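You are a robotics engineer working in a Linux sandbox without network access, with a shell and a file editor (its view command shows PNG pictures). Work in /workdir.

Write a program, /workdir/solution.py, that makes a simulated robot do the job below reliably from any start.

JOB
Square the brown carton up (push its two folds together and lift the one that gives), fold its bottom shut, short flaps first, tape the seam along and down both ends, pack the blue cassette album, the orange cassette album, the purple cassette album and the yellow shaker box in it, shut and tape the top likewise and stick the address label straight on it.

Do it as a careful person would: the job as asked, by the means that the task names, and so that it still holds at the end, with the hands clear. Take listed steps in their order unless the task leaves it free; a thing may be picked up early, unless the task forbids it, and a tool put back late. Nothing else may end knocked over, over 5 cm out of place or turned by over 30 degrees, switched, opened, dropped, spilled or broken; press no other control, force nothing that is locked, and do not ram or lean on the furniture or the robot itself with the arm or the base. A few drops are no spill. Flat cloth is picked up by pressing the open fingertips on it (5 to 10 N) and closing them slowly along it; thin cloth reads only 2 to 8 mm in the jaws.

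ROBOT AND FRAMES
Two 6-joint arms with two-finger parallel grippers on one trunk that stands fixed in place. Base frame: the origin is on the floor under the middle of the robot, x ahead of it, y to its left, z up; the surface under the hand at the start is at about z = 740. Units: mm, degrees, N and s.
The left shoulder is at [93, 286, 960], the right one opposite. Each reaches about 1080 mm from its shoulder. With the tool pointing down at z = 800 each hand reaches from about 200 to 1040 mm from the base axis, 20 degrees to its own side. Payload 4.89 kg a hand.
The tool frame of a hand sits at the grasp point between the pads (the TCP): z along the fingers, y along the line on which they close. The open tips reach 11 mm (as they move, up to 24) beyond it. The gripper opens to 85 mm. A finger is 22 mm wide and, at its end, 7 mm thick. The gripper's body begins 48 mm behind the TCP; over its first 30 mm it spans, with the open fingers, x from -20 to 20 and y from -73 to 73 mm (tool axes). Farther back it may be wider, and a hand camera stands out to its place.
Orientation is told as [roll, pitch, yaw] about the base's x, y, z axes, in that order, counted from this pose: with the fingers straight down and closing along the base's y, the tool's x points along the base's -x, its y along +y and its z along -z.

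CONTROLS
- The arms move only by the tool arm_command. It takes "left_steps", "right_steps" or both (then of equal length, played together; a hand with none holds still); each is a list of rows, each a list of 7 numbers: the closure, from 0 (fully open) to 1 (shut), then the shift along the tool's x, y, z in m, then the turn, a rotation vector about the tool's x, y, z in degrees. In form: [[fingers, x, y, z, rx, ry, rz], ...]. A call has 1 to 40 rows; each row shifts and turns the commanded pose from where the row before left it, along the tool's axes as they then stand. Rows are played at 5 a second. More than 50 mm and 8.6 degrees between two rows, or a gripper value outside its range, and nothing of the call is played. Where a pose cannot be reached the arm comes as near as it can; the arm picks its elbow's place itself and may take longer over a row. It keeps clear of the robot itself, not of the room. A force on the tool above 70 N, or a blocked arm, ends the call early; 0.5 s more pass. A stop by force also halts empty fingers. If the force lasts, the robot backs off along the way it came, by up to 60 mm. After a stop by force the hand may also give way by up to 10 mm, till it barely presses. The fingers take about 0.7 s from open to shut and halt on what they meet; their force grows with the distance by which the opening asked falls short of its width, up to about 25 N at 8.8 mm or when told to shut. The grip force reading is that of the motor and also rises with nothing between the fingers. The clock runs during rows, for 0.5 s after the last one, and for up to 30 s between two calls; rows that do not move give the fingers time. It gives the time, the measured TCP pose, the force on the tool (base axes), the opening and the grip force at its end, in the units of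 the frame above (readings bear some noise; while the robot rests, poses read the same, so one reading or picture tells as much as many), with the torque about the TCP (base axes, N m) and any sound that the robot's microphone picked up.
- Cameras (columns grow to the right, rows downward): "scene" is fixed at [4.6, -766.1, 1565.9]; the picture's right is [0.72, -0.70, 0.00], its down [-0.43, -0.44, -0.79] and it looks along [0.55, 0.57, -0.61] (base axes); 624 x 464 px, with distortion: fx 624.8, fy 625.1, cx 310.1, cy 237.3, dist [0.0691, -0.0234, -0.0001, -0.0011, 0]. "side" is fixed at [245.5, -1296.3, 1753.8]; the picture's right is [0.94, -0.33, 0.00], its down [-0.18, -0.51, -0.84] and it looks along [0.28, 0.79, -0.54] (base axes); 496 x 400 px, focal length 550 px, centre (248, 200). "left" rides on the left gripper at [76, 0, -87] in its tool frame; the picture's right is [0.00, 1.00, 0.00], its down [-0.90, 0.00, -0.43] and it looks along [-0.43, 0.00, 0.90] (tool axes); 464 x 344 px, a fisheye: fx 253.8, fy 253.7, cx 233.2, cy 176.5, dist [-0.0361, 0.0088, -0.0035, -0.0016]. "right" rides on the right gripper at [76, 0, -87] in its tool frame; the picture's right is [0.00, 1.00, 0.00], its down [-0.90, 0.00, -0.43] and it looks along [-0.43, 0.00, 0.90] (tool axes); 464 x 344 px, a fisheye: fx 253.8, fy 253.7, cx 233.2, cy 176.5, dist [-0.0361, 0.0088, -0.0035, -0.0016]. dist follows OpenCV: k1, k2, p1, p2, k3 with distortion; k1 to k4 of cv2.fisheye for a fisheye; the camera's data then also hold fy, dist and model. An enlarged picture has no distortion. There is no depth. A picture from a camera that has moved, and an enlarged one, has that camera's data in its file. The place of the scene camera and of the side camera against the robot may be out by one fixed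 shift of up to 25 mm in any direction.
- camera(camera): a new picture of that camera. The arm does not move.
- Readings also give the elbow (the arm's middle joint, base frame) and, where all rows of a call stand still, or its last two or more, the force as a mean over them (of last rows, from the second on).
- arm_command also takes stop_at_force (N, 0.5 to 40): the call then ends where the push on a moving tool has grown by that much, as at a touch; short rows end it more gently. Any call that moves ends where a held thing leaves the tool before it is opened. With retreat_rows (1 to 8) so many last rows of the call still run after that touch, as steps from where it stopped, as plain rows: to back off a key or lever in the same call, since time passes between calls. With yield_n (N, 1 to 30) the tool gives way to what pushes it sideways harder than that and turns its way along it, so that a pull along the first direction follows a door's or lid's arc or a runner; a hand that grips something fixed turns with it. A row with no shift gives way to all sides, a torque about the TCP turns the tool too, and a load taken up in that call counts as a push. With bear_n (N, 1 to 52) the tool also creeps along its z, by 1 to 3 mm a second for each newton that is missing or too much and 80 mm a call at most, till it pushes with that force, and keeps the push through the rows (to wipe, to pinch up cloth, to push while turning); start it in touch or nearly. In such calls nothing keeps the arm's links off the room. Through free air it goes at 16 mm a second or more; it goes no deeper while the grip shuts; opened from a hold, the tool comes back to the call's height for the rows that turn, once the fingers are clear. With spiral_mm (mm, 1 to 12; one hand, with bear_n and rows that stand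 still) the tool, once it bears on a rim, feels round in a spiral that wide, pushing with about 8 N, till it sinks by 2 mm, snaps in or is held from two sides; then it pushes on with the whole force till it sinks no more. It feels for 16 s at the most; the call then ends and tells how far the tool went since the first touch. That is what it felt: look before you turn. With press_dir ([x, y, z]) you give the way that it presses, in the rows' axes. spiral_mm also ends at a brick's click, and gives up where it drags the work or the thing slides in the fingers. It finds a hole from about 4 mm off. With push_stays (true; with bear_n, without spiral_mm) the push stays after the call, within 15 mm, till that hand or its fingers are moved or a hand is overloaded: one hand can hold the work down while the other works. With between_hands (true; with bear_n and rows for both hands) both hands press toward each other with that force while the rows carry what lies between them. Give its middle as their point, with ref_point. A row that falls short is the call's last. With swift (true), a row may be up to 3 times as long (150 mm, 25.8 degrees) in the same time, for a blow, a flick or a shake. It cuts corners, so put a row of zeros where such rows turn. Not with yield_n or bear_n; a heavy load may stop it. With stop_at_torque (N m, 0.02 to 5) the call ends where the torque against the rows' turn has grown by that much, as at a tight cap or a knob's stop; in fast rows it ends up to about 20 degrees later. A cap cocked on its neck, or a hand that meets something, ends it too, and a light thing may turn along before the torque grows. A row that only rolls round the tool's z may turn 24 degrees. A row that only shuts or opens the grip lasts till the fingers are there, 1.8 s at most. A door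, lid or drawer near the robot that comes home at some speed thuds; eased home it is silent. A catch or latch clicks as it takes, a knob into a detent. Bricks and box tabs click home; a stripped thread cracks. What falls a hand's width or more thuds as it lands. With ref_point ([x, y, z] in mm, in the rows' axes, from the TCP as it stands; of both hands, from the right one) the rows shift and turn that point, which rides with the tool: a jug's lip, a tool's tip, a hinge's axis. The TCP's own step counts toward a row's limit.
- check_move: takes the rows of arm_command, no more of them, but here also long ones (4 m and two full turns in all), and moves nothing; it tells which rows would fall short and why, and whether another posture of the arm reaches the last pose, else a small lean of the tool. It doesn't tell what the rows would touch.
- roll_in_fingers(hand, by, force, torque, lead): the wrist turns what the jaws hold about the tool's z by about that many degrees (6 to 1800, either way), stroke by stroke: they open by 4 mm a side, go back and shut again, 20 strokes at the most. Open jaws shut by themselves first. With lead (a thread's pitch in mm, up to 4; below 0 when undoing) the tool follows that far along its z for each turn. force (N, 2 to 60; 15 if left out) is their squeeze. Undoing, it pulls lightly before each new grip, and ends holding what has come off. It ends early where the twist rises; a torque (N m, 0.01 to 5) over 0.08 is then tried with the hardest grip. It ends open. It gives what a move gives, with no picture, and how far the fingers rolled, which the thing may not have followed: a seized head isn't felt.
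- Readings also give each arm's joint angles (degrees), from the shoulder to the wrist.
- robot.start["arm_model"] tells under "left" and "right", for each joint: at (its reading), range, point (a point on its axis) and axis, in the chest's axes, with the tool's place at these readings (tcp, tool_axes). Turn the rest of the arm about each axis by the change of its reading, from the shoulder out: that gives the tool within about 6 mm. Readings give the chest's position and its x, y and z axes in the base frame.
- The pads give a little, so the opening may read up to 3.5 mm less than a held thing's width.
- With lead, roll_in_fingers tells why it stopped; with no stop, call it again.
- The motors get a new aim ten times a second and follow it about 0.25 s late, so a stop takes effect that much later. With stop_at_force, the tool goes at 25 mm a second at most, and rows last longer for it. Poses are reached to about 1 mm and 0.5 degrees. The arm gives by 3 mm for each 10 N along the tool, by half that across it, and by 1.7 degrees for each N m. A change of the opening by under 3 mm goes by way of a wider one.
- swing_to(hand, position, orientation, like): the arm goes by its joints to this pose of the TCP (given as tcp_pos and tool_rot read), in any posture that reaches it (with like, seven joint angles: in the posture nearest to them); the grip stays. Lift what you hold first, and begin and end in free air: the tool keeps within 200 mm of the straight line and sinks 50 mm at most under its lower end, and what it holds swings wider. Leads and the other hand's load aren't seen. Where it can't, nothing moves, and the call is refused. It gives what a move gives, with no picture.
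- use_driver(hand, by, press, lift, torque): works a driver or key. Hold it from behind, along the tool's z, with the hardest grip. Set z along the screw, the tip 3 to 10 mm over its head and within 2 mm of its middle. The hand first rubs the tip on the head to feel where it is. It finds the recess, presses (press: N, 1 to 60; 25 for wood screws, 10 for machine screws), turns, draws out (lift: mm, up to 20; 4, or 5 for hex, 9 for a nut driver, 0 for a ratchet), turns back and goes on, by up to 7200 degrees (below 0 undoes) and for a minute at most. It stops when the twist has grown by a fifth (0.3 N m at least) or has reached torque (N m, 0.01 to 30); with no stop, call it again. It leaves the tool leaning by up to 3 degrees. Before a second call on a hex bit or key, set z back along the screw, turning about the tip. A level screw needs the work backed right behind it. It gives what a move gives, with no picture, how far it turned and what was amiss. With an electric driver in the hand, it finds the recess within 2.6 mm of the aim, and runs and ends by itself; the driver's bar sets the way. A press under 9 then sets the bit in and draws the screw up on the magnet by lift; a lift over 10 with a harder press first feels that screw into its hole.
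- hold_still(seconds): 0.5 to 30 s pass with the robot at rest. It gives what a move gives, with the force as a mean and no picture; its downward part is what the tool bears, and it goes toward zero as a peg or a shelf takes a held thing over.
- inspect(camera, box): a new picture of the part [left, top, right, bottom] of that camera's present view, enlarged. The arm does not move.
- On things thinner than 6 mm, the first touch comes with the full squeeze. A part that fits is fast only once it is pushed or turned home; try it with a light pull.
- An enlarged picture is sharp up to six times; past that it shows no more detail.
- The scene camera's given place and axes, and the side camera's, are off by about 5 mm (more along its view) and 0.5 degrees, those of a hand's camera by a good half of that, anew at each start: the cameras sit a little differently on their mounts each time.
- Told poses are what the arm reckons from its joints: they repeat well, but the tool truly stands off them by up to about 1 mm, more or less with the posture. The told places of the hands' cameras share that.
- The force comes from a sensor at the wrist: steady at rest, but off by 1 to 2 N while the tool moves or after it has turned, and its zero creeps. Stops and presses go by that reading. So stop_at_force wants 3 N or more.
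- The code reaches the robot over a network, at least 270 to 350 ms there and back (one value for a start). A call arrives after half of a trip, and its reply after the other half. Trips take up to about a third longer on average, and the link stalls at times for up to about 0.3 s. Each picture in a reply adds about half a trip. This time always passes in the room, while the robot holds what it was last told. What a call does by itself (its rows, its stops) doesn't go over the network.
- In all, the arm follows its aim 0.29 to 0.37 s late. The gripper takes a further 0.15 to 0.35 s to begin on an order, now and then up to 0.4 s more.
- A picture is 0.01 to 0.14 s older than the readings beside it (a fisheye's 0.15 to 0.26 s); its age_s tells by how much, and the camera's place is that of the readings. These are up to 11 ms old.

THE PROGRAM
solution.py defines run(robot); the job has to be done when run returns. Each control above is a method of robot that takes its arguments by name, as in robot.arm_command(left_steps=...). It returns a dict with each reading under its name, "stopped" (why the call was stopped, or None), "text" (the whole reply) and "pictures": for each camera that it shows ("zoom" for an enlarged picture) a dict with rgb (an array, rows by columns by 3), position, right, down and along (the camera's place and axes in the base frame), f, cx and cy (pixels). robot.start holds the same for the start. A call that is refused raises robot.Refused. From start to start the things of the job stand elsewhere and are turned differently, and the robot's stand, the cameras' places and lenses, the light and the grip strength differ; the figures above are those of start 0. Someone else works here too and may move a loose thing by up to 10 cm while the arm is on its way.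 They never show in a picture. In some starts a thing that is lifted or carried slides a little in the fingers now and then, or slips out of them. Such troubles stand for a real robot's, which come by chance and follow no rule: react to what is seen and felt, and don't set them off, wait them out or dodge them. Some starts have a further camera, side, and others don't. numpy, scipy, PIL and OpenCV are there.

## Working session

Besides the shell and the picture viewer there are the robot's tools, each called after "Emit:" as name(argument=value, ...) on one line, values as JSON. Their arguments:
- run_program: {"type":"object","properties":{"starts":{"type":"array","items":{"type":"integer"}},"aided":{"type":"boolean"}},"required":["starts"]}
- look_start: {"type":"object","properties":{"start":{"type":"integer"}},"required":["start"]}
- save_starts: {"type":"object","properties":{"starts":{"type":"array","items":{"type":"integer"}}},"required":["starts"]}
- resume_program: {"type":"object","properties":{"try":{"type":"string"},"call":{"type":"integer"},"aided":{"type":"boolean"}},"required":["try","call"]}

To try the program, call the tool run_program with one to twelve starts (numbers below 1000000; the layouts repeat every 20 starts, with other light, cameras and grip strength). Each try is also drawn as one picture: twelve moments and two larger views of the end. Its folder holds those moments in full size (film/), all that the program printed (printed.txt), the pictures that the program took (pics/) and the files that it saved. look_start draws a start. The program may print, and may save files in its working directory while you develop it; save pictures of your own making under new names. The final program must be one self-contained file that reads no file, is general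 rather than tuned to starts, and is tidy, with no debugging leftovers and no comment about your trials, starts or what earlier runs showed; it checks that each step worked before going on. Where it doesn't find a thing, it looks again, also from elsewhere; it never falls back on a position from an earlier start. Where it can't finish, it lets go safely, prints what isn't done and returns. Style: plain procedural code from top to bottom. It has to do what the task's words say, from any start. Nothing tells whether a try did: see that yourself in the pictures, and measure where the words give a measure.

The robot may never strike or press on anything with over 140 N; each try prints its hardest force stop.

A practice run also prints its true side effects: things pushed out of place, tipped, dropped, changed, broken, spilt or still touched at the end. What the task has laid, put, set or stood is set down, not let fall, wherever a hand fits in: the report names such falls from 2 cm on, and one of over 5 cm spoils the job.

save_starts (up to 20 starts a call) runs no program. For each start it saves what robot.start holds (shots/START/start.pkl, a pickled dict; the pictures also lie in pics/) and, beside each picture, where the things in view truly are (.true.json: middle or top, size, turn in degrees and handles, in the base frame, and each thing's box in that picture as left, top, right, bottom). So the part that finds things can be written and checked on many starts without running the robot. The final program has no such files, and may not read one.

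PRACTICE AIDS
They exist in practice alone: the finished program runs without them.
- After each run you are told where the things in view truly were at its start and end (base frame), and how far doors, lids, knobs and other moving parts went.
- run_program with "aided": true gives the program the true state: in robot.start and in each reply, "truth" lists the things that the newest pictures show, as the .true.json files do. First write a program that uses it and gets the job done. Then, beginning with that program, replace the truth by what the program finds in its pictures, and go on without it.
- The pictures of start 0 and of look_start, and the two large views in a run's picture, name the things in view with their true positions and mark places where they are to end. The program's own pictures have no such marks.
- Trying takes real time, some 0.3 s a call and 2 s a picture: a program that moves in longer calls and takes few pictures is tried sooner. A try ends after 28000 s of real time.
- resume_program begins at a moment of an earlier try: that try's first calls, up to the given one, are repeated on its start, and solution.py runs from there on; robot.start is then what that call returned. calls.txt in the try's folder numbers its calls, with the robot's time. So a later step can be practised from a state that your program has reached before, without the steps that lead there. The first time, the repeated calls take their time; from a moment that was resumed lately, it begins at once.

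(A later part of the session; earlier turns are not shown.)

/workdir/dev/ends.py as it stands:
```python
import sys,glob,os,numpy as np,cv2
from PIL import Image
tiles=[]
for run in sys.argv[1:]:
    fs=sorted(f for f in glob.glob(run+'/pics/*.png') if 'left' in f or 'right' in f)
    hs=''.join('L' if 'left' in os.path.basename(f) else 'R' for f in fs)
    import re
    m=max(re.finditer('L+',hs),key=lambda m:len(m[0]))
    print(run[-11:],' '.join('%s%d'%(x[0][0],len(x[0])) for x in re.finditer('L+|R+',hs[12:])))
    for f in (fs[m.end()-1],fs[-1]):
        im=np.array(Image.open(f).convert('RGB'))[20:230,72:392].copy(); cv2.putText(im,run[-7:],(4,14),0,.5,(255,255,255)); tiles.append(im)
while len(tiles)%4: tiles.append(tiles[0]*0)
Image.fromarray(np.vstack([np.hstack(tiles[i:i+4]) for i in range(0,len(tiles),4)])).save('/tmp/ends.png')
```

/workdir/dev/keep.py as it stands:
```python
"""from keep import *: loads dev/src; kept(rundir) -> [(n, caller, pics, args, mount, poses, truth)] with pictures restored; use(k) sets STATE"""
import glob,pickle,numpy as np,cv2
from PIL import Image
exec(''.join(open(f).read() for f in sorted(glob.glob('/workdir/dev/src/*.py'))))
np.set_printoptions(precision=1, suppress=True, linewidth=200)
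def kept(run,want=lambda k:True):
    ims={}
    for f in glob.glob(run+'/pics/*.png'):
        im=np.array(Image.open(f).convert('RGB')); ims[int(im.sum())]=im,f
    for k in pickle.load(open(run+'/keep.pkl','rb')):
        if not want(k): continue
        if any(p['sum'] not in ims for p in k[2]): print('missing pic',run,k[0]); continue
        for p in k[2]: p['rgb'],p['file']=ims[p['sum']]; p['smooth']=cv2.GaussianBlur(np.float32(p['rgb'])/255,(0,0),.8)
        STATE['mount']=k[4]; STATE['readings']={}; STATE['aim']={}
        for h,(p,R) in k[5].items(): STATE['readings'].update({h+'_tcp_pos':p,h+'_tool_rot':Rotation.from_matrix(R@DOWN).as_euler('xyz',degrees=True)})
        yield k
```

Emit:
run_program(starts=[142,143,144,145,146,147,148,149,150,151])

```text
start 142: the program ran to its end; ended at 970 s after 382 calls; force stops 0; side effects: none; picture: runs/080_start142/film.png
truly, at the start (base frame, mm): brown carton middle [623.0, 153.0, 742.0], turned -95.0 degrees; blue cassette album middle [748.0, 418.0, 780.0], turned 82.0 degrees; brown carton inside top [582.0, 156.0, 821.0], turned -95.0 degrees; orange cassette album middle [675.0, 425.0, 780.0], turned 84.0 degrees; purple cassette album middle [601.0, 432.0, 780.0], turned 86.0 degrees; yellow shaker box middle [827.0, 420.0, 778.0], turned 88.0 degrees; address label middle [558.0, -251.0, 819.0], turned -87.0 degrees; brown carton back bottom flap middle [523.0, 5.0, 751.0], turned to 0.0 degrees (shut 90.0, open 0.0); brown carton back wall middle [611.0, -2.0, 751.0], turned to 178.0 degrees (shut 90.0, open 0.0); brown carton back top flap middle [698.0, -9.0, 751.0], turned to 0.0 degrees (shut 90.0, open 0.0); brown carton front bottom flap middle [536.0, 160.0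, 742.0], turned to 0.0 degrees (shut 90.0, open 0.0); order tray middle [709.0, 422.0, 746.0], turned 84.0 degrees; brown carton left bottom flap middle [543.0, 197.0, 748.0], turned to 0.0 degrees (shut 90.0, open 0.0); brown carton left wall middle [627.0, 190.0, 748.0], turned to 2.0 degrees (shut 90.0, open 0.0); label feeder middle [584.0, -250.0, 781.0], turned -87.0 degrees; brown carton front top flap middle [711.0, 145.0, 742.0], turned to 0.0 degrees (shut 90.0, open 0.0)
truly, at the end (base frame, mm): brown carton middle [596.0, -9.0, 790.0], turned 152.0 degrees; blue cassette album middle [702.0, 14.0, 783.0], turned 62.0 degrees; brown carton inside top [634.0, 62.0, 748.0], turned 152.0 degrees; orange cassette album middle [552.0, 93.0, 783.0], turned 63.0 degrees; purple cassette album middle [610.0, 63.0, 781.0], turned 63.0 degrees; yellow shaker box middle [661.0, 49.0, 780.0], turned 153.0 degrees; address label middle [595.0, 40.0, 840.0], turned -119.0 degrees; label feeder middle [584.0, -250.0, 781.0], turned -87.0 degrees; red tape gun middle [647.0, -385.0, 773.0], turned 3.0 degrees; packing tray middle [647.0, -319.0, 744.0], turned -87.0 degrees; order tray middle [709.0, 422.0, 746.0], turned 84.0 degrees; brown carton right top flap middle [564.0, 99.0, 834.0], turned to 89.7 degrees (shut 90.0, open 0.0); brown carton right wall middle [529.0, 117.0, 790.0], turned to 88.9 degrees (shut 90.0, open 0.0); brown carton back top flap middle [650.0, 98.0, 838.0], turned to 89.8 degrees (shut 90.0, open 0.0); brown carton back wall middle [668.0, 133.0, 790.0], turned to 91.1 degrees (shut 90.0, open 0.0)
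truly, parts that move: brown carton back bottom flap turns from 90 (shut) to 0 (open) degrees: 0 at the start, -1.4 to 90.3 on the way, 90 at the end; brown carton back wall turns from 90 (shut) to 0 (open) degrees: 178 at the start, 54.5 to 178 on the way, 91.1 at the end; brown carton back top flap turns from 90 (shut) to 0 (open) degrees: 0 at the start, -1.9 to 90.3 on the way, 89.8 at the end; brown carton front bottom flap turns from 90 (shut) to 0 (open) degrees: 0 at the start, -5.9 to 90.3 on the way, 90 at the end; brown carton left bottom flap turns from 90 (shut) to 0 (open) degrees: 0 at the start, 0 to 90.4 on the way, 89.7 at the end; brown carton left wall turns from 90 (shut) to 0 (open) degrees: 2 at the start, 2 to 125.5 on the way, 88.9 at the end; brown carton front top flap turns from 90 (shut) to 0 (open) degrees: 0 at the start, -0.5 to 90.3 on the way, 89.8 at the end; brown carton left top flap turns from 90 (shut) to 0 (open) degrees: 0 at the start, -1.2 to 90.2 on the way, 89.7 at the end

start 143: the program ran to its end; ended at 975 s after 379 calls; force stops 0; side effects: none; picture: runs/080_start143/film.png
truly, at the start (base frame, mm): brown carton middle [678.0, 125.0, 742.0], turned -92.0 degrees; blue cassette album middle [730.0, 383.0, 780.0], turned -7.0 degrees; brown carton inside top [636.0, 127.0, 821.0], turned -92.0 degrees; orange cassette album middle [736.0, 457.0, 780.0], turned -5.0 degrees; purple cassette album middle [742.0, 531.0, 780.0], turned -3.0 degrees; yellow shaker box middle [733.0, 305.0, 778.0], turned -1.0 degrees; address label middle [616.0, -229.0, 819.0], turned -89.0 degrees; brown carton back bottom flap middle [584.0, -26.0, 751.0], turned to 0.0 degrees (shut 90.0, open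 0.0); brown carton right bottom flap middle [586.0, -63.0, 744.0], turned to -0.0 degrees (shut 90.0, open 0.0); brown carton back wall middle [671.0, -29.0, 751.0], turned to 178.0 degrees (shut 90.0, open 0.0); brown carton right wall middle [670.0, -67.0, 744.0], turned to 2.0 degrees (shut 90.0, open 0.0); label feeder middle [642.0, -228.0, 781.0], turned -89.0 degrees; brown carton front bottom flap middle [590.0, 129.0, 742.0], turned to 0.0 degrees (shut 90.0, open 0.0); brown carton back top flap middle [759.0, -33.0, 751.0], turned to 0.0 degrees (shut 90.0, open 0.0); brown carton left bottom flap middle [596.0, 166.0, 748.0], turned to 0.0 degrees (shut 90.0, open 0.0); brown carton right top flap middle [753.0, -70.0, 744.0], turned to -0.0 degrees (shut 90.0, open 0.0)
truly, at the end (base frame, mm): brown carton middle [593.0, -19.0, 790.0], turned 152.0 degrees; blue cassette album middle [700.0, 0.0, 783.0], turned -118.0 degrees; brown carton inside top [630.0, 51.0, 748.0], turned 152.0 degrees; orange cassette album middle [548.0, 82.0, 783.0], turned -117.0 degrees; purple cassette album middle [603.0, 52.0, 781.0], turned -118.0 degrees; yellow shaker box middle [656.0, 38.0, 780.0], turned 62.0 degrees; address label middle [592.0, 29.0, 840.0], turned -118.0 degrees; label feeder middle [642.0, -228.0, 781.0], turned -89.0 degrees; red tape gun middle [692.0, -366.0, 773.0], turned 1.0 degrees; packing tray middle [703.0, -299.0, 744.0], turned -89.0 degrees; brown carton right top flap middle [562.0, 87.0, 834.0], turned to 89.7 degrees (shut 90.0, open 0.0); order tray middle [733.0, 423.0, 746.0], turned -5.0 degrees; brown carton right wall middle [527.0, 106.0, 790.0], turned to 89.8 degrees (shut 90.0, open 0.0); brown carton back top flap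 middle [649.0, 86.0, 838.0], turned to 89.8 degrees (shut 90.0, open 0.0); brown carton back wall middle [667.0, 121.0, 790.0], turned to 90.2 degrees (shut 90.0, open 0.0)
truly, parts that move: brown carton back bottom flap turns from 90 (shut) to 0 (open) degrees: 0 at the start, -1.2 to 90.1 on the way, 90 at the end; brown carton right bottom flap turns from 90 (shut) to 0 (open) degrees: -0 at the start, -1.2 to 90 on the way, 89.7 at the end; brown carton back wall turns from 90 (shut) to 0 (open) degrees: 178 at the start, 54.9 to 178 on the way, 90.2 at the end; brown carton right wall turns from 90 (shut) to 0 (open) degrees: 2 at the start, 2 to 125.1 on the way, 89.8 at the end; brown carton front bottom flap turns from 90 (shut) to 0 (open) degrees: 0 at the start, -5.8 to 90.3 on the way, 90 at the end; brown carton back top flap turns from 90 (shut) to 0 (open) degrees: 0 at the start, -0.7 to 90.3 on the way, 89.8 at the end; brown carton left bottom flap turns from 90 (shut) to 0 (open) degrees: 0 at the start, -0.4 to 90 on the way, 89.7 at the end; brown carton right top flap turns from 90 (shut) to 0 (open) degrees: -0 at the start, -1.3 to 91.2 on the way, 89.7 at the end

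start 144: the program ran to its end; ended at 734 s after 264 calls; force stops 0; side effects: none; picture: runs/080_start144/film.png
truly, at the start (base frame, mm): brown carton middle [628.0, 69.0, 742.0], turned -94.0 degrees; blue cassette album middle [639.0, 325.0, 780.0], turned -83.0 degrees; brown carton inside top [586.0, 72.0, 821.0], turned -94.0 degrees; orange cassette album middle [712.0, 336.0, 780.0], turned -81.0 degrees; purple cassette album middle [785.0, 348.0, 780.0], turned -79.0 degrees; yellow shaker box middle [563.0, 303.0, 778.0], turned -77.0 degrees; address label middle [559.0, -272.0, 819.0], turned -92.0 degrees; brown carton back bottom flap middle [530.0, -80.0, 751.0], turned to 0.0 degrees (shut 90.0, open 0.0); brown carton back wall middle [617.0, -85.0, 751.0], turned to 178.0 degrees (shut 90.0, open 0.0); label feeder middle [585.0, -273.0, 781.0], turned -92.0 degrees; brown carton back top flap middle [705.0, -91.0, 751.0], turned to 0.0 degrees (shut 90.0, open 0.0); order tray middle [678.0, 331.0, 746.0], turned -81.0 degrees; brown carton front bottom flap middle [540.0, 75.0, 742.0], turned to 0.0 degrees (shut 90.0, open 0.0); brown carton left bottom flap middle [547.0, 112.0, 748.0], turned to 0.0 degrees (shut 90.0, open 0.0); brown carton left wall middle [630.0, 107.0, 748.0], turned to 2.0 degrees (shut 90.0, open 0.0); brown carton front top flap middle [715.0, 63.0, 742.0], turned to 0.0 degrees (shut 90.0, open 0.0)
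truly, at the end (base frame, mm): brown carton middle [594.0, -58.0, 790.0], turned 151.0 degrees; blue cassette album middle [688.0, -40.0, 783.0], turned -122.0 degrees; brown carton inside top [632.0, 12.0, 748.0], turned 151.0 degrees; orange cassette album middle [548.0, 45.0, 783.0], turned -118.0 degrees; purple cassette album middle [602.0, 15.0, 782.0], turned -119.0 degrees; yellow shaker box middle [648.0, 5.0, 830.0], turned -29.0 degrees; address label middle [559.0, -272.0, 819.0], turned -92.0 degrees; label feeder middle [585.0, -273.0, 781.0], turned -92.0 degrees; red tape gun middle [634.0, -413.0, 773.0], turned -2.0 degrees; packing tray middle [642.0, -347.0, 744.0], turned -92.0 degrees; order tray middle [678.0, 331.0, 746.0], turned -81.0 degrees; brown carton right top flap middle [526.0, 70.0, 874.0], turned to -1.1 degrees (shut 90.0, open 0.0); brown carton back top flap middle [665.0, 85.0, 877.0], turned to -1.4 degrees (shut 90.0, open 0.0); brown carton front top flap middle [594.0, -57.0, 877.0], turned to 0.8 degrees (shut 90.0, open 0.0); brown carton right wall middle [527.0, 69.0, 790.0], turned to 87.6 degrees (shut 90.0, open 0.0)
truly, parts that move: brown carton back bottom flap turns from 90 (shut) to 0 (open) degrees: 0 at the start, -1.5 to 90.3 on the way, 90 at the end; brown carton back wall turns from 90 (shut) to 0 (open) degrees: 178 at the start, 54.2 to 178 on the way, 92.4 at the end; brown carton back top flap turns from 90 (shut) to 0 (open) degrees: 0 at the start, -2.2 to 2.2 on the way, -1.4 at the end; brown carton front bottom flap turns from 90 (shut) to 0 (open) degrees: 0 at the start, -6.4 to 90.3 on the way, 90 at the end; brown carton left bottom flap turns from 90 (shut) to 0 (open) degrees: 0 at the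 start, 0 to 90.3 on the way, 89.7 at the end; brown carton left wall turns from 90 (shut) to 0 (open) degrees: 2 at the start, 2 to 125.8 on the way, 87.6 at the end; brown carton front top flap turns from 90 (shut) to 0 (open) degrees: 0 at the start, 0 to 3.3 on the way, 0.8 at the end; brown carton left top flap turns from 90 (shut) to 0 (open) degrees: 0 at the start, 0 to 0.2 on the way, 0.2 at the end
Stopped: the yellow shaker could not be put into the carton. Not done: pack the four things, fold the top shut, tape the top, stick the label on.

start 145: the program ran to its end; ended at 956 s after 371 calls; force stops 0; side effects: none; picture: runs/080_start145/film.png
truly, at the start (base frame, mm): brown carton middle [626.0, 129.0, 742.0], turned -100.0 degrees; blue cassette album middle [620.0, 421.0, 780.0], turned 14.0 degrees; brown carton inside top [584.0, 136.0, 821.0], turned -100.0 degrees; orange cassette album middle [599.0, 492.0, 780.0], turned 16.0 degrees; purple cassette album middle [579.0, 563.0, 780.0], turned 18.0 degrees; yellow shaker box middle [651.0, 349.0, 778.0], turned 20.0 degrees; address label middle [552.0, -242.0, 819.0], turned -89.0 degrees; brown carton back bottom flap middle [513.0, -9.0, 751.0], turned to 0.0 degrees (shut 90.0, open 0.0); brown carton right bottom flap middle [511.0, -47.0, 744.0], turned to -0.0 degrees (shut 90.0, open 0.0); brown carton back wall middle [600.0, -24.0, 751.0], turned to 178.0 degrees (shut 90.0, open 0.0); brown carton front bottom flap middle [539.0, 143.0, 742.0], turned to 0.0 degrees (shut 90.0, open 0.0); order tray middle [609.0, 459.0, 746.0], turned 16.0 degrees; brown carton left bottom flap middle [549.0, 180.0, 748.0], turned to 0.0 degrees (shut 90.0,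 open 0.0); brown carton left wall middle [632.0, 166.0, 748.0], turned to 2.0 degrees (shut 90.0, open 0.0); brown carton back top flap middle [686.0, -39.0, 751.0], turned to 0.0 degrees (shut 90.0, open 0.0); brown carton right top flap middle [676.0, -75.0, 744.0], turned to -0.0 degrees (shut 90.0, open 0.0)
truly, at the end (base frame, mm): brown carton middle [595.0, -20.0, 790.0], turned 152.0 degrees; blue cassette album middle [701.0, 3.0, 783.0], turned 62.0 degrees; brown carton inside top [632.0, 50.0, 748.0], turned 152.0 degrees; yellow shaker box middle [656.0, 38.0, 780.0], turned 63.0 degrees; address label middle [591.0, 30.0, 840.0], turned -119.0 degrees; red tape gun middle [622.0, -379.0, 773.0], turned 0.0 degrees; label feeder middle [578.0, -242.0, 781.0], turned -89.0 degrees; order tray middle [609.0, 459.0, 746.0], turned 16.0 degrees; packing tray middle [638.0, -313.0, 744.0], turned -89.0 degrees; brown carton right top flap middle [562.0, 88.0, 834.0], turned to 89.7 degrees (shut 90.0, open 0.0); brown carton right wall middle [527.0, 106.0, 790.0], turned to 88.2 degrees (shut 90.0, open 0.0); brown carton back top flap middle [647.0, 87.0, 838.0], turned to 89.8 degrees (shut 90.0, open 0.0); brown carton back wall middle [665.0, 122.0, 790.0], turned to 91.8 degrees (shut 90.0, open 0.0)
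truly, parts that move: brown carton back bottom flap turns from 90 (shut) to 0 (open) degrees: 0 at the start, -1.5 to 90.2 on the way, 90 at the end; brown carton right bottom flap turns from 90 (shut) to 0 (open) degrees: -0 at the start, -1.2 to 90 on the way, 89.7 at the end; brown carton back wall turns from 90 (shut) to 0 (open) degrees: 178 at the start, 54.7 to 178 on the way, 91.8 at the end; brown carton front bottom flap turns from 90 (shut) to 0 (open) degrees: 0 at the start, -7.6 to 90.3 on the way, 90 at the end; brown carton left bottom flap turns from 90 (shut) to 0 (open) degrees: 0 at the start, 0 to 90.3 on the way, 89.7 at the end; brown carton left wall turns from 90 (shut) to 0 (open) degrees: 2 at the start, 2 to 125.3 on the way, 88.2 at the end; brown carton back top flap turns from 90 (shut) to 0 (open) degrees: 0 at the start, -1.4 to 90.3 on the way, 89.8 at the end; brown carton right top flap turns from 90 (shut) to 0 (open) degrees: -0 at the start, -1 to 90 on the way, 89.7 at the end

start 146: the program ran to its end; ended at 962 s after 378 calls; force stops 0; side effects: none; picture: runs/080_start146/film.png
truly, at the start (base frame, mm): brown carton middle [620.0, 26.0, 742.0], turned -82.0 degrees; blue cassette album middle [678.0, 311.0, 780.0], turned 106.0 degrees; brown carton inside top [578.0, 19.0, 821.0], turned -82.0 degrees; orange cassette album middle [608.0, 289.0, 780.0], turned 108.0 degrees; purple cassette album middle [537.0, 266.0, 780.0], turned 110.0 degrees; yellow shaker box middle [750.0, 344.0, 778.0], turned 112.0 degrees; address label middle [572.0, -324.0, 819.0], turned -88.0 degrees; brown carton back bottom flap middle [556.0, -140.0, 751.0], turned to 0.0 degrees (shut 90.0, open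 0.0); order tray middle [640.0, 299.0, 746.0], turned 108.0 degrees; label feeder middle [598.0, -323.0, 781.0], turned -88.0 degrees; brown carton back wall middle [642.0, -128.0, 751.0], turned to 178.0 degrees (shut 90.0, open 0.0); brown carton front bottom flap middle [533.0, 13.0, 742.0], turned to 0.0 degrees (shut 90.0, open 0.0); brown carton back top flap middle [729.0, -115.0, 751.0], turned to 0.0 degrees (shut 90.0, open 0.0); brown carton left bottom flap middle [531.0, 51.0, 748.0], turned to 0.0 degrees (shut 90.0, open 0.0); brown carton left wall middle [614.0, 63.0, 748.0], turned to 2.0 degrees (shut 90.0, open 0.0); brown carton left top flap middle [697.0, 75.0, 748.0], turned to 0.0 degrees (shut 90.0, open 0.0)
truly, at the end (base frame, mm): brown carton middle [599.0, -69.0, 790.0], turned 153.0 degrees; brown carton inside top [635.0, 2.0, 748.0], turned 153.0 degrees; address label middle [593.0, -21.0, 840.0], turned -117.0 degrees; label feeder middle [598.0, -323.0, 781.0], turned -88.0 degrees; red tape gun middle [648.0, -460.0, 773.0], turned 2.0 degrees; packing tray middle [659.0, -392.0, 744.0], turned -88.0 degrees; order tray middle [640.0, 299.0, 746.0], turned 108.0 degrees; brown carton right top flap middle [565.0, 39.0, 834.0], turned to 89.7 degrees (shut 90.0, open 0.0)
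truly, parts that move: brown carton back bottom flap turns from 90 (shut) to 0 (open) degrees: 0 at the start, -1.1 to 90 on the way, 90 at the end; brown carton back wall turns from 90 (shut) to 0 (open) degrees: 178 at the start, 54.4 to 178 on the way, 91.7 at the end; brown carton front bottom flap turns from 90 (shut) to 0 (open) degrees: 0 at the start, -6.7 to 90.3 on the way, 90 at the end; brown carton back top flap turns from 90 (shut) to 0 (open) degrees: 0 at the start, -0.4 to 90.3 on the way, 89.8 at the end; brown carton left bottom flap turns from 90 (shut) to 0 (open) degrees: 0 at the start, -1.1 to 90.1 on the way, 89.7 at the end; brown carton left wall turns from 90 (shut) to 0 (open) degrees: 2 at the start, 2 to 125.6 on the way, 88.3 at the end; brown carton left top flap turns from 90 (shut) to 0 (open) degrees: 0 at the start, -1 to 90.3 on the way, 89.7 at the end; brown carton front top flap turns from 90 (shut) to 0 (open) degrees: 0 at the start, -1.2 to 90.3 on the way, 89.8 at the end

start 147: the program ran to its end; ended at 943 s after 355 calls; force stops 0; side effects: none; picture: runs/080_start147/film.png
truly, at the start (base frame, mm): brown carton middle [681.0, 222.0, 742.0], turned -75.0 degrees; blue cassette album middle [836.0, 476.0, 780.0], turned -100.0 degrees; brown carton inside top [640.0, 211.0, 821.0], turned -75.0 degrees; orange cassette album middle [909.0, 465.0, 780.0], turned -98.0 degrees; purple cassette album middle [982.0, 455.0, 780.0], turned -96.0 degrees; yellow shaker box middle [757.0, 477.0, 778.0], turned -94.0 degrees; address label middle [637.0, -171.0, 819.0], turned -89.0 degrees; brown carton back bottom flap middle [636.0, 50.0, 751.0], turned to 0.0 degrees (shut 90.0, open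 0.0); brown carton right bottom flap middle [650.0, 15.0, 744.0], turned to -0.0 degrees (shut 90.0, open 0.0); brown carton back wall middle [721.0, 73.0, 751.0], turned to 178.0 degrees (shut 90.0, open 0.0); label feeder middle [663.0, -171.0, 781.0], turned -89.0 degrees; brown carton right wall middle [731.0, 36.0, 744.0], turned to 2.0 degrees (shut 90.0, open 0.0); brown carton front bottom flap middle [596.0, 200.0, 742.0], turned to 0.0 degrees (shut 90.0, open 0.0); brown carton left bottom flap middle [590.0, 237.0, 748.0], turned to 0.0 degrees (shut 90.0, open 0.0); brown carton back top flap middle [806.0, 95.0, 751.0], turned to 0.0 degrees (shut 90.0, open 0.0); brown carton right top flap middle [812.0, 58.0, 744.0], turned to -0.0 degrees (shut 90.0, open 0.0)
truly, at the end (base frame, mm): brown carton middle [594.0, 23.0, 790.0], turned 152.0 degrees; blue cassette album middle [700.0, 44.0, 783.0], turned -118.0 degrees; orange cassette album middle [548.0, 126.0, 783.0], turned -118.0 degrees; purple cassette album middle [607.0, 98.0, 781.0], turned 63.0 degrees; yellow shaker box middle [658.0, 81.0, 780.0], turned -27.0 degrees; address label middle [592.0, 72.0, 840.0], turned -118.0 degrees; brown carton right top flap middle [562.0, 132.0, 834.0], turned to 89.7 degrees (shut 90.0, open 0.0); brown carton back top flap middle [646.0, 131.0, 838.0], turned to 89.8 degrees (shut 90.0, open 0.0); brown carton right wall middle [527.0, 149.0, 790.0], turned to 88.0 degrees (shut 90.0, open 0.0); red tape gun middle [710.0, -305.0, 773.0], turned 4.0 degrees; brown carton back wall middle [665.0, 165.0, 790.0], turned to 92.0 degrees (shut 90.0, open 0.0); label feeder middle [663.0, -171.0, 781.0], turned -89.0 degrees; packing tray middle [723.0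, -242.0, 744.0], turned -89.0 degrees; brown carton front top flap middle [613.0, 58.0, 838.0], turned to 89.8 degrees (shut 90.0, open 0.0)
truly, parts that move: brown carton back bottom flap turns from 90 (shut) to 0 (open) degrees: 0 at the start, -1.1 to 90.3 on the way, 90 at the end; brown carton right bottom flap turns from 90 (shut) to 0 (open) degrees: -0 at the start, -1.7 to 90 on the way, 89.7 at the end; brown carton back wall turns from 90 (shut) to 0 (open) degrees: 178 at the start, 54.2 to 178 on the way, 92 at the end; brown carton right wall turns from 90 (shut) to 0 (open) degrees: 2 at the start, 2 to 125.8 on the way, 88 at the end; brown carton front bottom flap turns from 90 (shut) to 0 (open) degrees: 0 at the start, -6.9 to 90.3 on the way, 90 at the end; brown carton left bottom flap turns from 90 (shut) to 0 (open) degrees: 0 at the start, -0.2 to 90 on the way, 89.7 at the end; brown carton back top flap turns from 90 (shut) to 0 (open) degrees: 0 at the start, -1.4 to 90.3 on the way, 89.8 at the end; brown carton right top flap turns from 90 (shut) to 0 (open) degrees: -0 at the start, -1.5 to 91 on the way, 89.7 at the end

start 148: the program ran to its end; ended at 984 s after 385 calls; force stops 0; side effects: none; picture: runs/080_start148/film.png
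truly, at the start (base frame, mm): brown carton middle [469.0, 172.0, 742.0], turned -86.0 degrees; blue cassette album middle [559.0, 432.0, 780.0], turned 64.0 degrees; brown carton inside top [427.0, 169.0, 821.0], turned -86.0 degrees; orange cassette album middle [491.0, 462.0, 780.0], turned 66.0 degrees; purple cassette album middle [423.0, 492.0, 780.0], turned 68.0 degrees; yellow shaker box middle [634.0, 410.0, 778.0], turned 70.0 degrees; address label middle [407.0, -173.0, 819.0], turned -90.0 degrees; brown carton back top flap middle [568.0, 25.0, 751.0], turned to 0.0 degrees (shut 90.0, open 0.0); brown carton back wall middle [481.0, 18.0, 751.0], turned to 178.0 degrees (shut 90.0, open 0.0); brown carton front top flap middle [556.0, 179.0, 742.0], turned to 0.0 degrees (shut 90.0, open 0.0); brown carton left top flap middle [549.0, 216.0, 748.0], turned to 0.0 degrees (shut 90.0, open 0.0); carton leaflet middle [810.0, 68.0, 873.0], turned -85.0 degrees; brown carton left wall middle [466.0, 210.0, 748.0], turned to 2.0 degrees (shut 90.0, open 0.0); brown carton back bottom flap middle [393.0, 11.0, 751.0], turned to 0.0 degrees (shut 90.0, open 0.0); brown carton front bottom flap middle [381.0, 165.0, 742.0], turned to 0.0 degrees (shut 90.0, open 0.0); brown carton left bottom flap middle [382.0, 203.0, 748.0], turned to 0.0 degrees (shut 90.0, open 0.0)
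truly, at the end (base frame, mm): brown carton middle [515.0, 2.0, 790.0], turned 152.0 degrees; blue cassette album middle [620.0, 23.0, 783.0], turned 62.0 degrees; brown carton inside top [552.0, 72.0, 748.0], turned 152.0 degrees; orange cassette album middle [472.0, 102.0, 783.0], turned 62.0 degrees; purple cassette album middle [529.0, 74.0, 781.0], turned 63.0 degrees; yellow shaker box middle [580.0, 59.0, 780.0], turned 153.0 degrees; address label middle [513.0, 48.0, 841.0], turned -123.0 degrees; red tape gun middle [478.0, -309.0, 773.0], turned 2.0 degrees; order tray middle [522.0, 448.0, 746.0], turned 66.0 degrees; packing tray middle [493.0, -244.0, 744.0], turned -90.0 degrees; brown carton back top flap middle [568.0, 109.0, 838.0], turned to 89.8 degrees (shut 90.0, open 0.0); brown carton right top flap middle [482.0, 109.0, 834.0], turned to 89.7 degrees (shut 90.0, open 0.0); label feeder middle [433.0, -173.0, 781.0], turned -90.0 degrees; brown carton back wall middle [586.0, 144.0, 790.0], turned to 91.1 degrees (shut 90.0, open 0.0); purple patch plug middle [738.0, -429.0, 751.0], turned -90.0 degrees; brown carton right wall middle [447.0, 127.0, 790.0], turned to 88.9 degrees (shut 90.0, open 0.0)
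truly, parts that move: brown carton back top flap turns from 90 (shut) to 0 (open) degrees: 0 at the start, -2.1 to 90.3 on the way, 89.8 at the end; brown carton back wall turns from 90 (shut) to 0 (open) degrees: 178 at the start, 54.4 to 178 on the way, 91.1 at the end; brown carton front top flap turns from 90 (shut) to 0 (open) degrees: 0 at the start, -1.7 to 90.3 on the way, 89.8 at the end; brown carton left top flap turns from 90 (shut) to 0 (open) degrees: 0 at the start, -1.1 to 90 on the way, 89.7 at the end; brown carton left wall turns from 90 (shut) to 0 (open) degrees: 2 at the start, 2 to 125.6 on the way, 88.9 at the end; brown carton back bottom flap turns from 90 (shut) to 0 (open) degrees: 0 at the start, 0 to 90.3 on the way, 90 at the end; brown carton front bottom flap turns from 90 (shut) to 0 (open) degrees: 0 at the start, -5.4 to 90.3 on the way, 90 at the end; brown carton left bottom flap turns from 90 (shut) to 0 (open) degrees: 0 at the start, -0.7 to 90 on the way, 89.7 at the end

start 149: the program ran to its end; ended at 923 s after 351 calls; force stops 0; side effects: none; picture: runs/080_start149/film.png
truly, at the start (base frame, mm): brown carton middle [561.0, 153.0, 742.0], turned -88.0 degrees; blue cassette album middle [673.0, 403.0, 780.0], turned -78.0 degrees; brown carton inside top [519.0, 152.0, 821.0], turned -88.0 degrees; orange cassette album middle [745.0, 420.0, 780.0], turned -76.0 degrees; purple cassette album middle [817.0, 438.0, 780.0], turned -74.0 degrees; yellow shaker box middle [600.0, 374.0, 778.0], turned -72.0 degrees; address label middle [469.0, -247.0, 819.0], turned -95.0 degrees; brown carton back wall middle [568.0, -1.0, 751.0], turned to 178.0 degrees (shut 90.0, open 0.0);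 brown carton back bottom flap middle [480.0, -5.0, 751.0], turned to 0.0 degrees (shut 90.0, open 0.0); brown carton back top flap middle [655.0, 2.0, 751.0], turned to 0.0 degrees (shut 90.0, open 0.0); label feeder middle [495.0, -249.0, 781.0], turned -95.0 degrees; brown carton front bottom flap middle [474.0, 150.0, 742.0], turned to 0.0 degrees (shut 90.0, open 0.0); brown carton front top flap middle [649.0, 157.0, 742.0], turned to 0.0 degrees (shut 90.0, open 0.0); brown carton left wall middle [559.0, 191.0, 748.0], turned to 2.0 degrees (shut 90.0, open 0.0); carton leaflet middle [869.0, 3.0, 873.0], turned -90.0 degrees; brown carton left bottom flap middle [476.0, 187.0, 748.0], turned to 0.0 degrees (shut 90.0, open 0.0)
truly, at the end (base frame, mm): brown carton middle [519.0, -9.0, 790.0], turned 152.0 degrees; blue cassette album middle [625.0, 13.0, 783.0], turned -118.0 degrees; brown carton inside top [556.0, 61.0, 748.0], turned 152.0 degrees; orange cassette album middle [474.0, 94.0, 783.0], turned -117.0 degrees; purple cassette album middle [533.0, 63.0, 781.0], turned -117.0 degrees; yellow shaker box middle [583.0, 49.0, 781.0], turned -27.0 degrees; address label middle [518.0, 38.0, 840.0], turned -121.0 degrees; red tape gun middle [536.0, -391.0, 773.0], turned -6.0 degrees; label feeder middle [495.0, -249.0, 781.0], turned -95.0 degrees; packing tray middle [548.0, -326.0, 744.0], turned -95.0 degrees; brown carton right top flap middle [486.0, 100.0, 834.0], turned to 89.7 degrees (shut 90.0, open 0.0); brown carton back top flap middle [571.0, 99.0, 838.0], turned to 89.8 degrees (shut 90.0, open 0.0); order tray middle [712.0, 412.0, 746.0], turned -76.0 degrees; brown carton back wall middle [589.0, 134.0, 790.0], turned to 91.9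 degrees (shut 90.0, open 0.0); brown carton right wall middle [451.0, 117.0, 790.0], turned to 88.1 degrees (shut 90.0, open 0.0); purple patch plug middle [788.0, -479.0, 751.0], turned -90.0 degrees
truly, parts that move: brown carton back wall turns from 90 (shut) to 0 (open) degrees: 178 at the start, 54.4 to 178 on the way, 91.9 at the end; brown carton back bottom flap turns from 90 (shut) to 0 (open) degrees: 0 at the start, -1.5 to 90.3 on the way, 90 at the end; brown carton back top flap turns from 90 (shut) to 0 (open) degrees: 0 at the start, -1.9 to 90.3 on the way, 89.8 at the end; brown carton front bottom flap turns from 90 (shut) to 0 (open) degrees: 0 at the start, -7 to 90.3 on the way, 90 at the end; brown carton front top flap turns from 90 (shut) to 0 (open) degrees: 0 at the start, 0 to 90.3 on the way, 89.8 at the end; brown carton left wall turns from 90 (shut) to 0 (open) degrees: 2 at the start, 2 to 125.6 on the way, 88.1 at the end; brown carton left bottom flap turns from 90 (shut) to 0 (open) degrees: 0 at the start, -1.5 to 90.3 on the way, 89.7 at the end; brown carton left top flap turns from 90 (shut) to 0 (open) degrees: 0 at the start, -0.9 to 90.6 on the way, 89.7 at the end

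start 150: the program ran to its end; ended at 1021 s after 379 calls; force stops 0; side effects: none; picture: runs/080_start150/film.png
truly, at the start (base frame, mm): brown carton middle [633.0, 189.0, 742.0], turned -89.0 degrees; blue cassette album middle [646.0, 544.0, 780.0], turned 142.0 degrees; brown carton inside top [591.0, 188.0, 821.0], turned -89.0 degrees; orange cassette album middle [603.0, 484.0, 780.0], turned 144.0 degrees; purple cassette album middle [560.0, 423.0, 780.0], turned 146.0 degrees; yellow shaker box middle [683.0, 613.0, 778.0], turned 148.0 degrees; address label middle [576.0, -168.0, 819.0], turned -90.0 degrees; brown carton back bottom flap middle [548.0, 32.0, 751.0], turned to 0.0 degrees (shut 90.0, open 0.0); brown carton right bottom flap middle [553.0, -5.0, 744.0], turned to -0.0 degrees (shut 90.0, open 0.0); brown carton back wall middle [636.0, 34.0, 751.0], turned to 178.0 degrees (shut 90.0, open 0.0); label feeder middle [602.0, -168.0, 781.0], turned -90.0 degrees; order tray middle [623.0, 511.0, 746.0], turned 144.0 degrees; brown carton back top flap middle [724.0, 36.0, 751.0], turned to 0.0 degrees (shut 90.0, open 0.0); brown carton right top flap middle [720.0, -2.0, 744.0], turned to -0.0 degrees (shut 90.0, open 0.0); brown carton front bottom flap middle [546.0, 187.0, 742.0], turned to 0.0 degrees (shut 90.0, open 0.0); brown carton left bottom flap middle [549.0, 225.0, 748.0], turned to 0.0 degrees (shut 90.0, open 0.0)
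truly, at the end (base frame, mm): brown carton middle [596.0, 20.0, 790.0], turned 153.0 degrees; blue cassette album middle [701.0, 44.0, 783.0], turned 62.0 degrees; brown carton inside top [632.0, 91.0, 748.0], turned 153.0 degrees; orange cassette album middle [551.0, 115.0, 783.0], turned 65.0 degrees; purple cassette album middle [606.0, 95.0, 781.0], turned 64.0 degrees; yellow shaker box middle [657.0, 80.0, 780.0], turned 154.0 degrees; address label middle [592.0, 68.0, 840.0], turned -117.0 degrees; red tape gun middle [649.0, -304.0, 773.0], turned 3.0 degrees; brown carton right top flap middle [561.0, 129.0, 834.0], turned to 89.7 degrees (shut 90.0, open 0.0); order tray middle [623.0, 511.0, 746.0], turned 144.0 degrees; brown carton back top flap middle [645.0, 129.0, 838.0], turned to 89.8 degrees (shut 90.0, open 0.0); brown carton right wall middle [526.0, 146.0, 790.0], turned to 87.5 degrees (shut 90.0, open 0.0); label feeder middle [603.0, -168.0, 781.0], turned -90.0 degrees; brown carton back wall middle [663.0, 164.0, 790.0], turned to 92.5 degrees (shut 90.0, open 0.0); packing tray middle [662.0, -240.0, 744.0], turned -90.0 degrees; brown carton front top flap middle [614.0, 55.0, 838.0], turned to 89.9 degrees (shut 90.0, open 0.0)
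truly, parts that move: brown carton back bottom flap turns from 90 (shut) to 0 (open) degrees: 0 at the start, -0.9 to 90.1 on the way, 90 at the end; brown carton right bottom flap turns from 90 (shut) to 0 (open) degrees: -0 at the start, -1.1 to 90.5 on the way, 89.7 at the end; brown carton back wall turns from 90 (shut) to 0 (open) degrees: 178 at the start, 54.6 to 178 on the way, 92.5 at the end; brown carton back top flap turns from 90 (shut) to 0 (open) degrees: 0 at the start, -2.9 to 90.3 on the way, 89.8 at the end; brown carton right top flap turns from 90 (shut) to 0 (open) degrees: -0 at the start, -0.9 to 90.6 on the way, 89.7 at the end; brown carton front bottom flap turns from 90 (shut) to 0 (open) degrees: 0 at the start, -7 to 90.3 on the way, 90 at the end; brown carton left bottom flap turns from 90 (shut) to 0 (open) degrees: 0 at the start, -0.3 to 90.7 on the way, 89.7 at the end; brown carton left wall turns from 90 (shut) to 0 (open) degrees: 2 at the start, 2 to 125.4 on the way, 87.5 at the end

start 151: the program ran to its end; ended at 964 s after 365 calls; force stops 0; side effects: none; picture: runs/080_start151/film.png
truly, at the start (base frame, mm): brown carton middle [520.0, 128.0, 742.0], turned -90.0 degrees; blue cassette album middle [558.0, 403.0, 780.0], turned -9.0 degrees; brown carton inside top [477.0, 128.0, 821.0], turned -90.0 degrees; orange cassette album middle [567.0, 477.0, 780.0], turned -7.0 degrees; purple cassette album middle [576.0, 550.0, 780.0], turned -5.0 degrees; yellow shaker box middle [559.0, 325.0, 778.0], turned -3.0 degrees; address label middle [475.0, -221.0, 819.0], turned -88.0 degrees; brown carton back wall middle [520.0, -27.0, 751.0], turned to 178.0 degrees (shut 90.0, open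 0.0); brown carton back top flap middle [607.0, -27.0, 751.0], turned to 0.0 degrees (shut 90.0, open 0.0); brown carton front top flap middle [607.0, 128.0, 742.0], turned to 0.0 degrees (shut 90.0, open 0.0); brown carton back bottom flap middle [432.0, -27.0, 751.0], turned to 0.0 degrees (shut 90.0, open 0.0); brown carton left wall middle [520.0, 166.0, 748.0], turned to 2.0 degrees (shut 90.0, open 0.0); brown carton left top flap middle [603.0, 166.0, 748.0], turned to 0.0 degrees (shut 90.0, open 0.0); order tray middle [563.0, 443.0, 746.0], turned -7.0 degrees; brown carton front bottom flap middle [432.0, 128.0, 742.0], turned to 0.0 degrees (shut 90.0, open 0.0); brown carton left bottom flap middle [436.0, 166.0, 748.0], turned to 0.0 degrees (shut 90.0, open 0.0)
truly, at the end (base frame, mm): brown carton middle [516.0, -7.0, 790.0], turned 152.0 degrees; blue cassette album middle [622.0, 15.0, 783.0], turned -118.0 degrees; brown carton inside top [553.0, 63.0, 748.0], turned 152.0 degrees; orange cassette album middle [470.0, 97.0, 783.0], turned 63.0 degrees; yellow shaker box middle [578.0, 51.0, 780.0], turned 63.0 degrees; address label middle [513.0, 41.0, 840.0], turned -117.0 degrees; red tape gun middle [551.0, -356.0, 773.0], turned 1.0 degrees; order tray middle [563.0, 443.0, 746.0], turned -7.0 degrees; label feeder middle [501.0, -220.0, 781.0], turned -88.0 degrees; packing tray middle [562.0, -290.0, 744.0], turned -88.0 degrees; brown carton back top flap middle [568.0, 100.0, 838.0], turned to 89.8 degrees (shut 90.0, open 0.0); brown carton right top flap middle [483.0, 101.0, 834.0], turned to 89.7 degrees (shut 90.0, open 0.0); brown carton back wall middle [586.0, 135.0, 790.0], turned to 91.5 degrees (shut 90.0, open 0.0); brown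 carton right wall middle [448.0, 118.0, 790.0], turned to 88.5 degrees (shut 90.0, open 0.0); purple patch plug middle [788.0, -479.0, 751.0], turned -90.0 degrees; brown carton front top flap middle [534.0, 28.0, 838.0], turned to 89.8 degrees (shut 90.0, open 0.0)
truly, parts that move: brown carton back wall turns from 90 (shut) to 0 (open) degrees: 178 at the start, 54.4 to 178 on the way, 91.5 at the end; brown carton back top flap turns from 90 (shut) to 0 (open) degrees: 0 at the start, -2.4 to 90.3 on the way, 89.8 at the end; brown carton front top flap turns from 90 (shut) to 0 (open) degrees: 0 at the start, 0 to 90.3 on the way, 89.8 at the end; brown carton back bottom flap turns from 90 (shut) to 0 (open) degrees: 0 at the start, -0.6 to 90.3 on the way, 90 at the end; brown carton left wall turns from 90 (shut) to 0 (open) degrees: 2 at the start, 2 to 125.6 on the way, 88.5 at the end; brown carton left top flap turns from 90 (shut) to 0 (open) degrees: 0 at the start, 0 to 90.5 on the way, 89.7 at the end; brown carton front bottom flap turns from 90 (shut) to 0 (open) degrees: 0 at the start, -7 to 90.3 on the way, 90 at the end; brown carton left bottom flap turns from 90 (shut) to 0 (open) degrees: 0 at the start, -0.9 to 90 on the way, 89.7 at the end
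```

```bash
cd /workdir; cat runs/080_*/printed.txt; python3 dev/strips.py runs/080_* | cut -c1-150; python3 dev/ends.py runs/080_*
```

```text
Stopped: the yellow shaker could not be put into the carton. Not done: pack the four things, fold the top shut, tape the top, stick the label on.
tart142 bot c 8 ends [58, 61]
tart142 top c 13 ends [87, 78]
tart143 bot c 11 ends [60, 63]
tart143 top c 12 ends [90, 90]
tart144 bot c 9 ends [69, 57]
tart145 bot c 7 ends [65, 55]
tart146 bot c 9 ends [60, 61]
tart146 top c 9 ends [90, 88]
tart147 bot c 13 ends [62, 58]
tart147 top c 10 ends [90, 90]
tart148 bot c 13 ends [62, 63]
tart148 top c 12 ends [81, 90]
tart149 bot c 13 ends [61, 61]
tart149 top c 13 ends [64, 90]
tart150 bot c 9 ends [61, 59]
tart150 top c 7 ends [90, 89]
tart151 bot c 10 ends [65, 60]
tart151 top c 13 ends [78, 90]
80_start142 L1 R1 L1 R1 L2 R8 L1 R1 L22 R12 L1 R1 L1 R2 L4
80_start143 L1 R1 L1 R1 L1 R1 L1 R1 L2 R8 L1 R1 L19 R8 L1 R1 L1 R3 L4
80_start144 L1 R1 L1 R1 L1 R1 L2 R8 L1 R1 L16 R4
80_start145 L1 R1 L1 R1 L1 R1 L2 R8 L1 R1 L19 R8 L1 R1 L1 R3 L4
80_start146 L1 R1 L1 R1 L1 R1 L1 R1 L2 R8 L1 R1 L19 R8 L1 R1 L1 R2 L4
80_start147 L1 R1 L1 R1 L2 R8 L1 R1 L19 R8 L1 R1 L1 R3 L4
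80_start148 L1 R1 L1 R1 L1 R1 L2 R8 L1 R1 L19 R12 L1 R1 L1 R2 L4
80_start149 L1 R1 L1 R1 L2 R8 L1 R1 L19 R8 L1 R1 L1 R3 L4
80_start150 L1 R1 L1 R1 L1 R1 L2 R8 L1 R1 L23 R8 L1 R1 L1 R3 L4
80_start151 L1 R1 L1 R1 L1 R1 L1 R1 L2 R8 L1 R1 L19 R8 L1 R1 L1 R2 L4
```

```bash
cd /workdir; cat dev/src/7_pack.py | sed -n '/^PACKING/,$p'; f=$(ls runs/080_start144/pics/*left.png runs/080_start144/pics/*right.png | sort | tail -9); echo $f | tr ' ' '\n' | xargs -n1 basename | tr '\n' ' '; python3 mont.py /tmp/m.png 3 0.9 $f; cut -c1-200 dev/strips.py | head -16
```

```text
PACKING = {"blue album": -87, "orange album": 87, "purple album": 27, "yellow shaker": -34}  # places along the carton
SQUEEZE = 6.0  # the full grip would dent the items


def turn_over(carton, goal):
    """Squeezes the long walls between the fingertips of both hands and turns the carton upright."""
    start, end = at_height(carton[0], BENCH + FLAP + WALL / 2), at_height(goal[0], BENCH + 50)
    high = at_height((start + end) / 2, BENCH + 250)

    def hands(middle, t, pitch, roll, gap):
        turn, ways = rot(across(t), -roll), {}
        edge = 11 * np.clip(pitch / 3, -1, 1)
        for hand, side in SIDE.items():
            out = -across(t) * side
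            R = frame(-out * cos(pitch) - Z * sin(pitch), x=out * sin(pitch) - Z * cos(pitch))
            touch = out * (WIDTH / 2 + CARD + gap) + Z * (edge - 25)
            ways[hand] = (middle + turn @ (touch - R @ vec(-edge, 0, 11)), turn @ R, 0)
        return ways

    def on_the_way(stage):
        first, last = start + Z * 30, end + Z * 30
        path = np.array([first, 0.4 * first + 0.6 * high, high, high, high, 0.4 * last + 0.6 * high, last])
        *middle, pitch, roll = (np.interp(stage, range(7), values) for values in
                                (*path.T, (55, 30, 12, 0, -12, -30, -50), (0, 12, 45, 90, 135, 168, 180)))
        return hands(vec(*middle), unit(carton[1] + (goal[1] - carton[1]) * stage / 6), pitch, roll, gap)

    travel(**{hand: over(hand, way, BENCH + 260) for hand, way in hands(start, carton[1], 55, 0, 25).items()})
    move(**hands(start, carton[1], 55, 0, 12), mm=4)
    tare(*SIDE)
    for gap in (-3, -4, -5.5, -7):
        move(**hands(start, carton[1], 55, 0, gap), mm=8)
        squeeze = (force("right") - force("left")) @ across(carton[1]) / 2
        if squeeze > 7:
            break
    require(squeeze > 5, "the carton is not between the hands")
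    move(**on_the_way(0), mm=10)
    move(**both([on_the_way(stage) for stage in np.linspace(0, 6, 37)[1:]]), mm=30, deg=8.4)
    move(**both([hands(end, goal[1], -50, 180, opened) for opened in (gap, gap, 25)]), mm=6)
    move(**{hand: shifted(way, Z * 200) for hand, way in hands(end, goal[1], -50, 180, 60).items()})


def item_grasp(name):
    """The tool's position and axes from the middle of an item's foot, with x along it."""
    top = Z * ITEMS[name][2]
    if "album" in name:
        R = frame(lean(-X, 25)[:, 2], x=X)
        return top + vec(20, 0, -24) - R[:, 2] * 22.5, R
    return top - Z * 5, lean(X, 0)


def inward_lean(carton, point):
    """The turn by which a hand in the open carton leans away from the flap at the nearer end."""
    along = (point - carton[0]) @ carton[1] * within(point, carton, LENGTH, WIDTH)
    return rot(across(carton[1]), np.interp(along, [-87, -40, 40, 87], [15, 0, 0, -15]))


def easiest(grasps):
    """The left hand's grasp that keeps the arm on its own side. Far out it leans a little, to reach."""
    options = []
    for p, R in grasps:
        for slant in range(-12, 13, 3):
            leaned = rot(across(R[:, 1]), slant) @ R
            reach = wrist("left", p, leaned)
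            cost = np.linalg.norm(reach + R[:, 0] * 40 - vec(560, 400, 0)) + 10 * abs(slant)
            cost += 10 * max(0, np.linalg.norm(reach) - REACH - 10) + 1000 * (tilt_and_yaw("left", p, leaned)[2] < 5)
            options.append((cost, (p, leaned)))
    return min(options, key=lambda option: option[0])[1]


def find_item(name, guess):
    """Finds an item, upright or else fallen. Gives its name as it lies, and its place."""
    for lying in (name, name + FALLEN):
        with suppress(Missing):
            return lying, find("left", lying, guess, 320 - ITEMS[lying][2], height=BENCH + 250)
    raise Missing(f"the {name} was not found")


def roll_upright(name):
    """The right hand takes a flat album by its end, rolls it upright and gives it back to the left."""
    middle, axes = vec(600, 60, CLEAR), rot(Z, -90)

    def from_above(lying):
        point, R = item_grasp(lying)
        return middle + axes @ point - Z * ITEMS[lying][2] / 2, axes @ R

    def by_the_end(roll, back=0):
        return middle + rot(Y, roll) @ vec(0, -57 - back, -8), rot(Y, roll) @ frame(Y, x=Z)

    travel(left=over("left", from_above(name + FALLEN), CLEAR), right=by_the_end(90, 120), mm=35)
    move(right=by_the_end(90) + (closure(65),), mm=10)
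    require(take(ALBUM[1], "right", squeeze=SQUEEZE - 1), f"the {name} could not be handed over")
    let_go(85, "left")
    move(left=shifted(aim("left"), Z * 80))
    move(right=by_the_end(0))
    move(left=from_above(name) + (closure(65),), mm=10)
    require(take(ALBUM[1], "left", squeeze=SQUEEZE), f"the {name} could not be handed back")
    let_go(65, "right")
    travel(right=[by_the_end(0, 120), aside("right")[-1]])


def pick_item(name, guess, carton):
    """Finds an item and lifts it with the left hand. Gives its name as it is then held."""
    for again in range(4):
        before, (lying, guess) = again and guess, find_item(name, guess)
        (point, R), width = item_grasp(lying), ITEMS[lying][1]
        turns = [rot(Z, yaw_of(guess[1]) + turn) for turn in range(0, 360, THINGS[lying][3])]
        foot, tilt = at_height(guess[0], TRAY), inward_lean(carton, guess[0])
        p, R = easiest([(foot + turn @ point, tilt @ turn @ R) for turn in turns])
        above = at_height(p, BENCH + 210), R, closure(width + 20)
        travel(left=over("left", above, BENCH + 210))
        if (not move(left=(p + Z * 45, R), mm=5, stop_at_force=6) and is_still_there("left", lying, guess, before)
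                and not move(left=(p, R), mm=5, stop_at_force=6)):
            if take(width, "left", squeeze=SQUEEZE):
                inward = X * np.clip(850 - p[0], -100, 0)
                move(left=[(p - R[:, 2] * 20, R), (p + Z * 90 + inward / 8, R),
                           (at_height(p + inward, BENCH + 285), R)])
                if "album" in name and lying != name:
                    roll_upright(name)
                    return name
                return lying
            let_go(width + 20, "left")
        move(left=above)
    raise RuntimeError(f"the {name} could not be gripped")


def place_item(name, carton, along):
    """Lowers the held item onto the carton's floor and lets go. False if it meets something before."""
    (point, R), width = item_grasp(name), ITEMS[name][1]
    t, w = carton[1], across(carton[1])
    foot = at_height(carton[0], TRAY) + t * along
    tilt = inward_lean(carton, foot)
    axes = tilt @ rot(Z, yaw_of(w if "album" in name else t))
    if "album" in name:
        corner = -t * width / 2 * np.sign(along)
        foot = foot + w * 10 + corner - tilt @ corner
    down, up = (foot + axes @ point, axes @ R), tilt @ Z
    travel(left=shifted(down, up * 215), mm=35)
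    if not move(left=shifted(down, up * 14), mm=5, stop_at_force=4):
        move(left=shifted(down, -up * 6), mm=2.5, stop_at_force=3)
    on_floor = (pose("left")[0] - down[0]) @ up < 32
    if on_floor:
        let_go(width + 7, "left")
    move(left=[shifted(aim("left"), up * 25), shifted(down, up * 215)], mm=25)
    return on_floor


def is_packed(name, carton, along):
    """Whether the left camera, above the open carton, sees an item's colour at its place or, in glare, its outline."""
    colour, outline, height, _ = THINGS[name]
    t, w = carton[1], across(carton[1])
    top = at_height(carton[0], height + 2) + t * along + w * 10 * ("album" in name)
    pic = picture("left")
    return (sample(pic, likeness(pic, colour), level_grid(top, 12, 2))[0].mean() > 0.15
            or best_fit([pic], outline, (top, w), (0, -10, 10, -20), (0, -8, 8))[1] > 0.77)


def pack(spot, places):
    """Puts the items in side by side. One that slips or ends up off its place is fetched again."""
    carton = bring_to(spot, "open top", spot)
    for name, along in PACKING.items():
        for _ in range(5):
            try:
                if "left" in STATE["holding"]:  # the carton was not where it had been seen
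                    travel(left=(aside("left")[-1][0], None))
                    carton = find_carton("right", "open top", carton)
                    travel(right=aside("right"))
                else:
                    lying = pick_item(name, places[name], carton)
                if not place_item(lying, carton, along):
                    continue
            except Slipped:
                lying = name
            places[name] = aim("left")[0], X
            carton = bring_to(spot, "open top", carton)
            if is_packed(lying, carton, along):
                break
        else:
            raise RuntimeError(f"the {name} could not be put into the carton")
    return carton


243_left.png 257_left.png 258_left.png 261_left.png 264_left.png 275_right.png 284_right.png 293_right.png 302_right.png import sys, json, os; sys.path.insert(0,'/workdir/dev')
from keep import *
STATE['mount']={h:np.zeros(6) for h in SIDE}
def load(f,h):
    p=json.load(open(f[:-3]+'json')); p={k:(np.array(v,float) if isinstance(v,list) else v) for k,v in p.items()}
    p['rgb']=np.array(Image.open(f).convert('RGB')); p['hand']=h; p['axes']=np.column_stack([p['right'],p['down'],p['along']])
    p['smooth']=cv2.GaussianBlur(np.float32(p['rgb'])/255,(0,0),.8); return p
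rows=[]
for run in sys.argv[1:]:
    STATE['mount']={h:np.zeros(6) for h in SIDE}
    calibrate([load(f,'left' if 'left' in f else 'right') for f in sorted(glob.glob(run+'/pics/*t.png'))[2:12]])
    for f in sorted(glob.glob(run+'/pics/*_left.png')):
        n=int(os.path.basename(f)[:3]); g=run+'/pics/%03d_right.png'%(n+1)
        if n<90 or not os.path.exists(g): continue
        pics=[load(f,'left'),load(g,'right')]
        z=pics[0]['position'][2]; name='shut bottom' if z>1075 else 'shut top'
```

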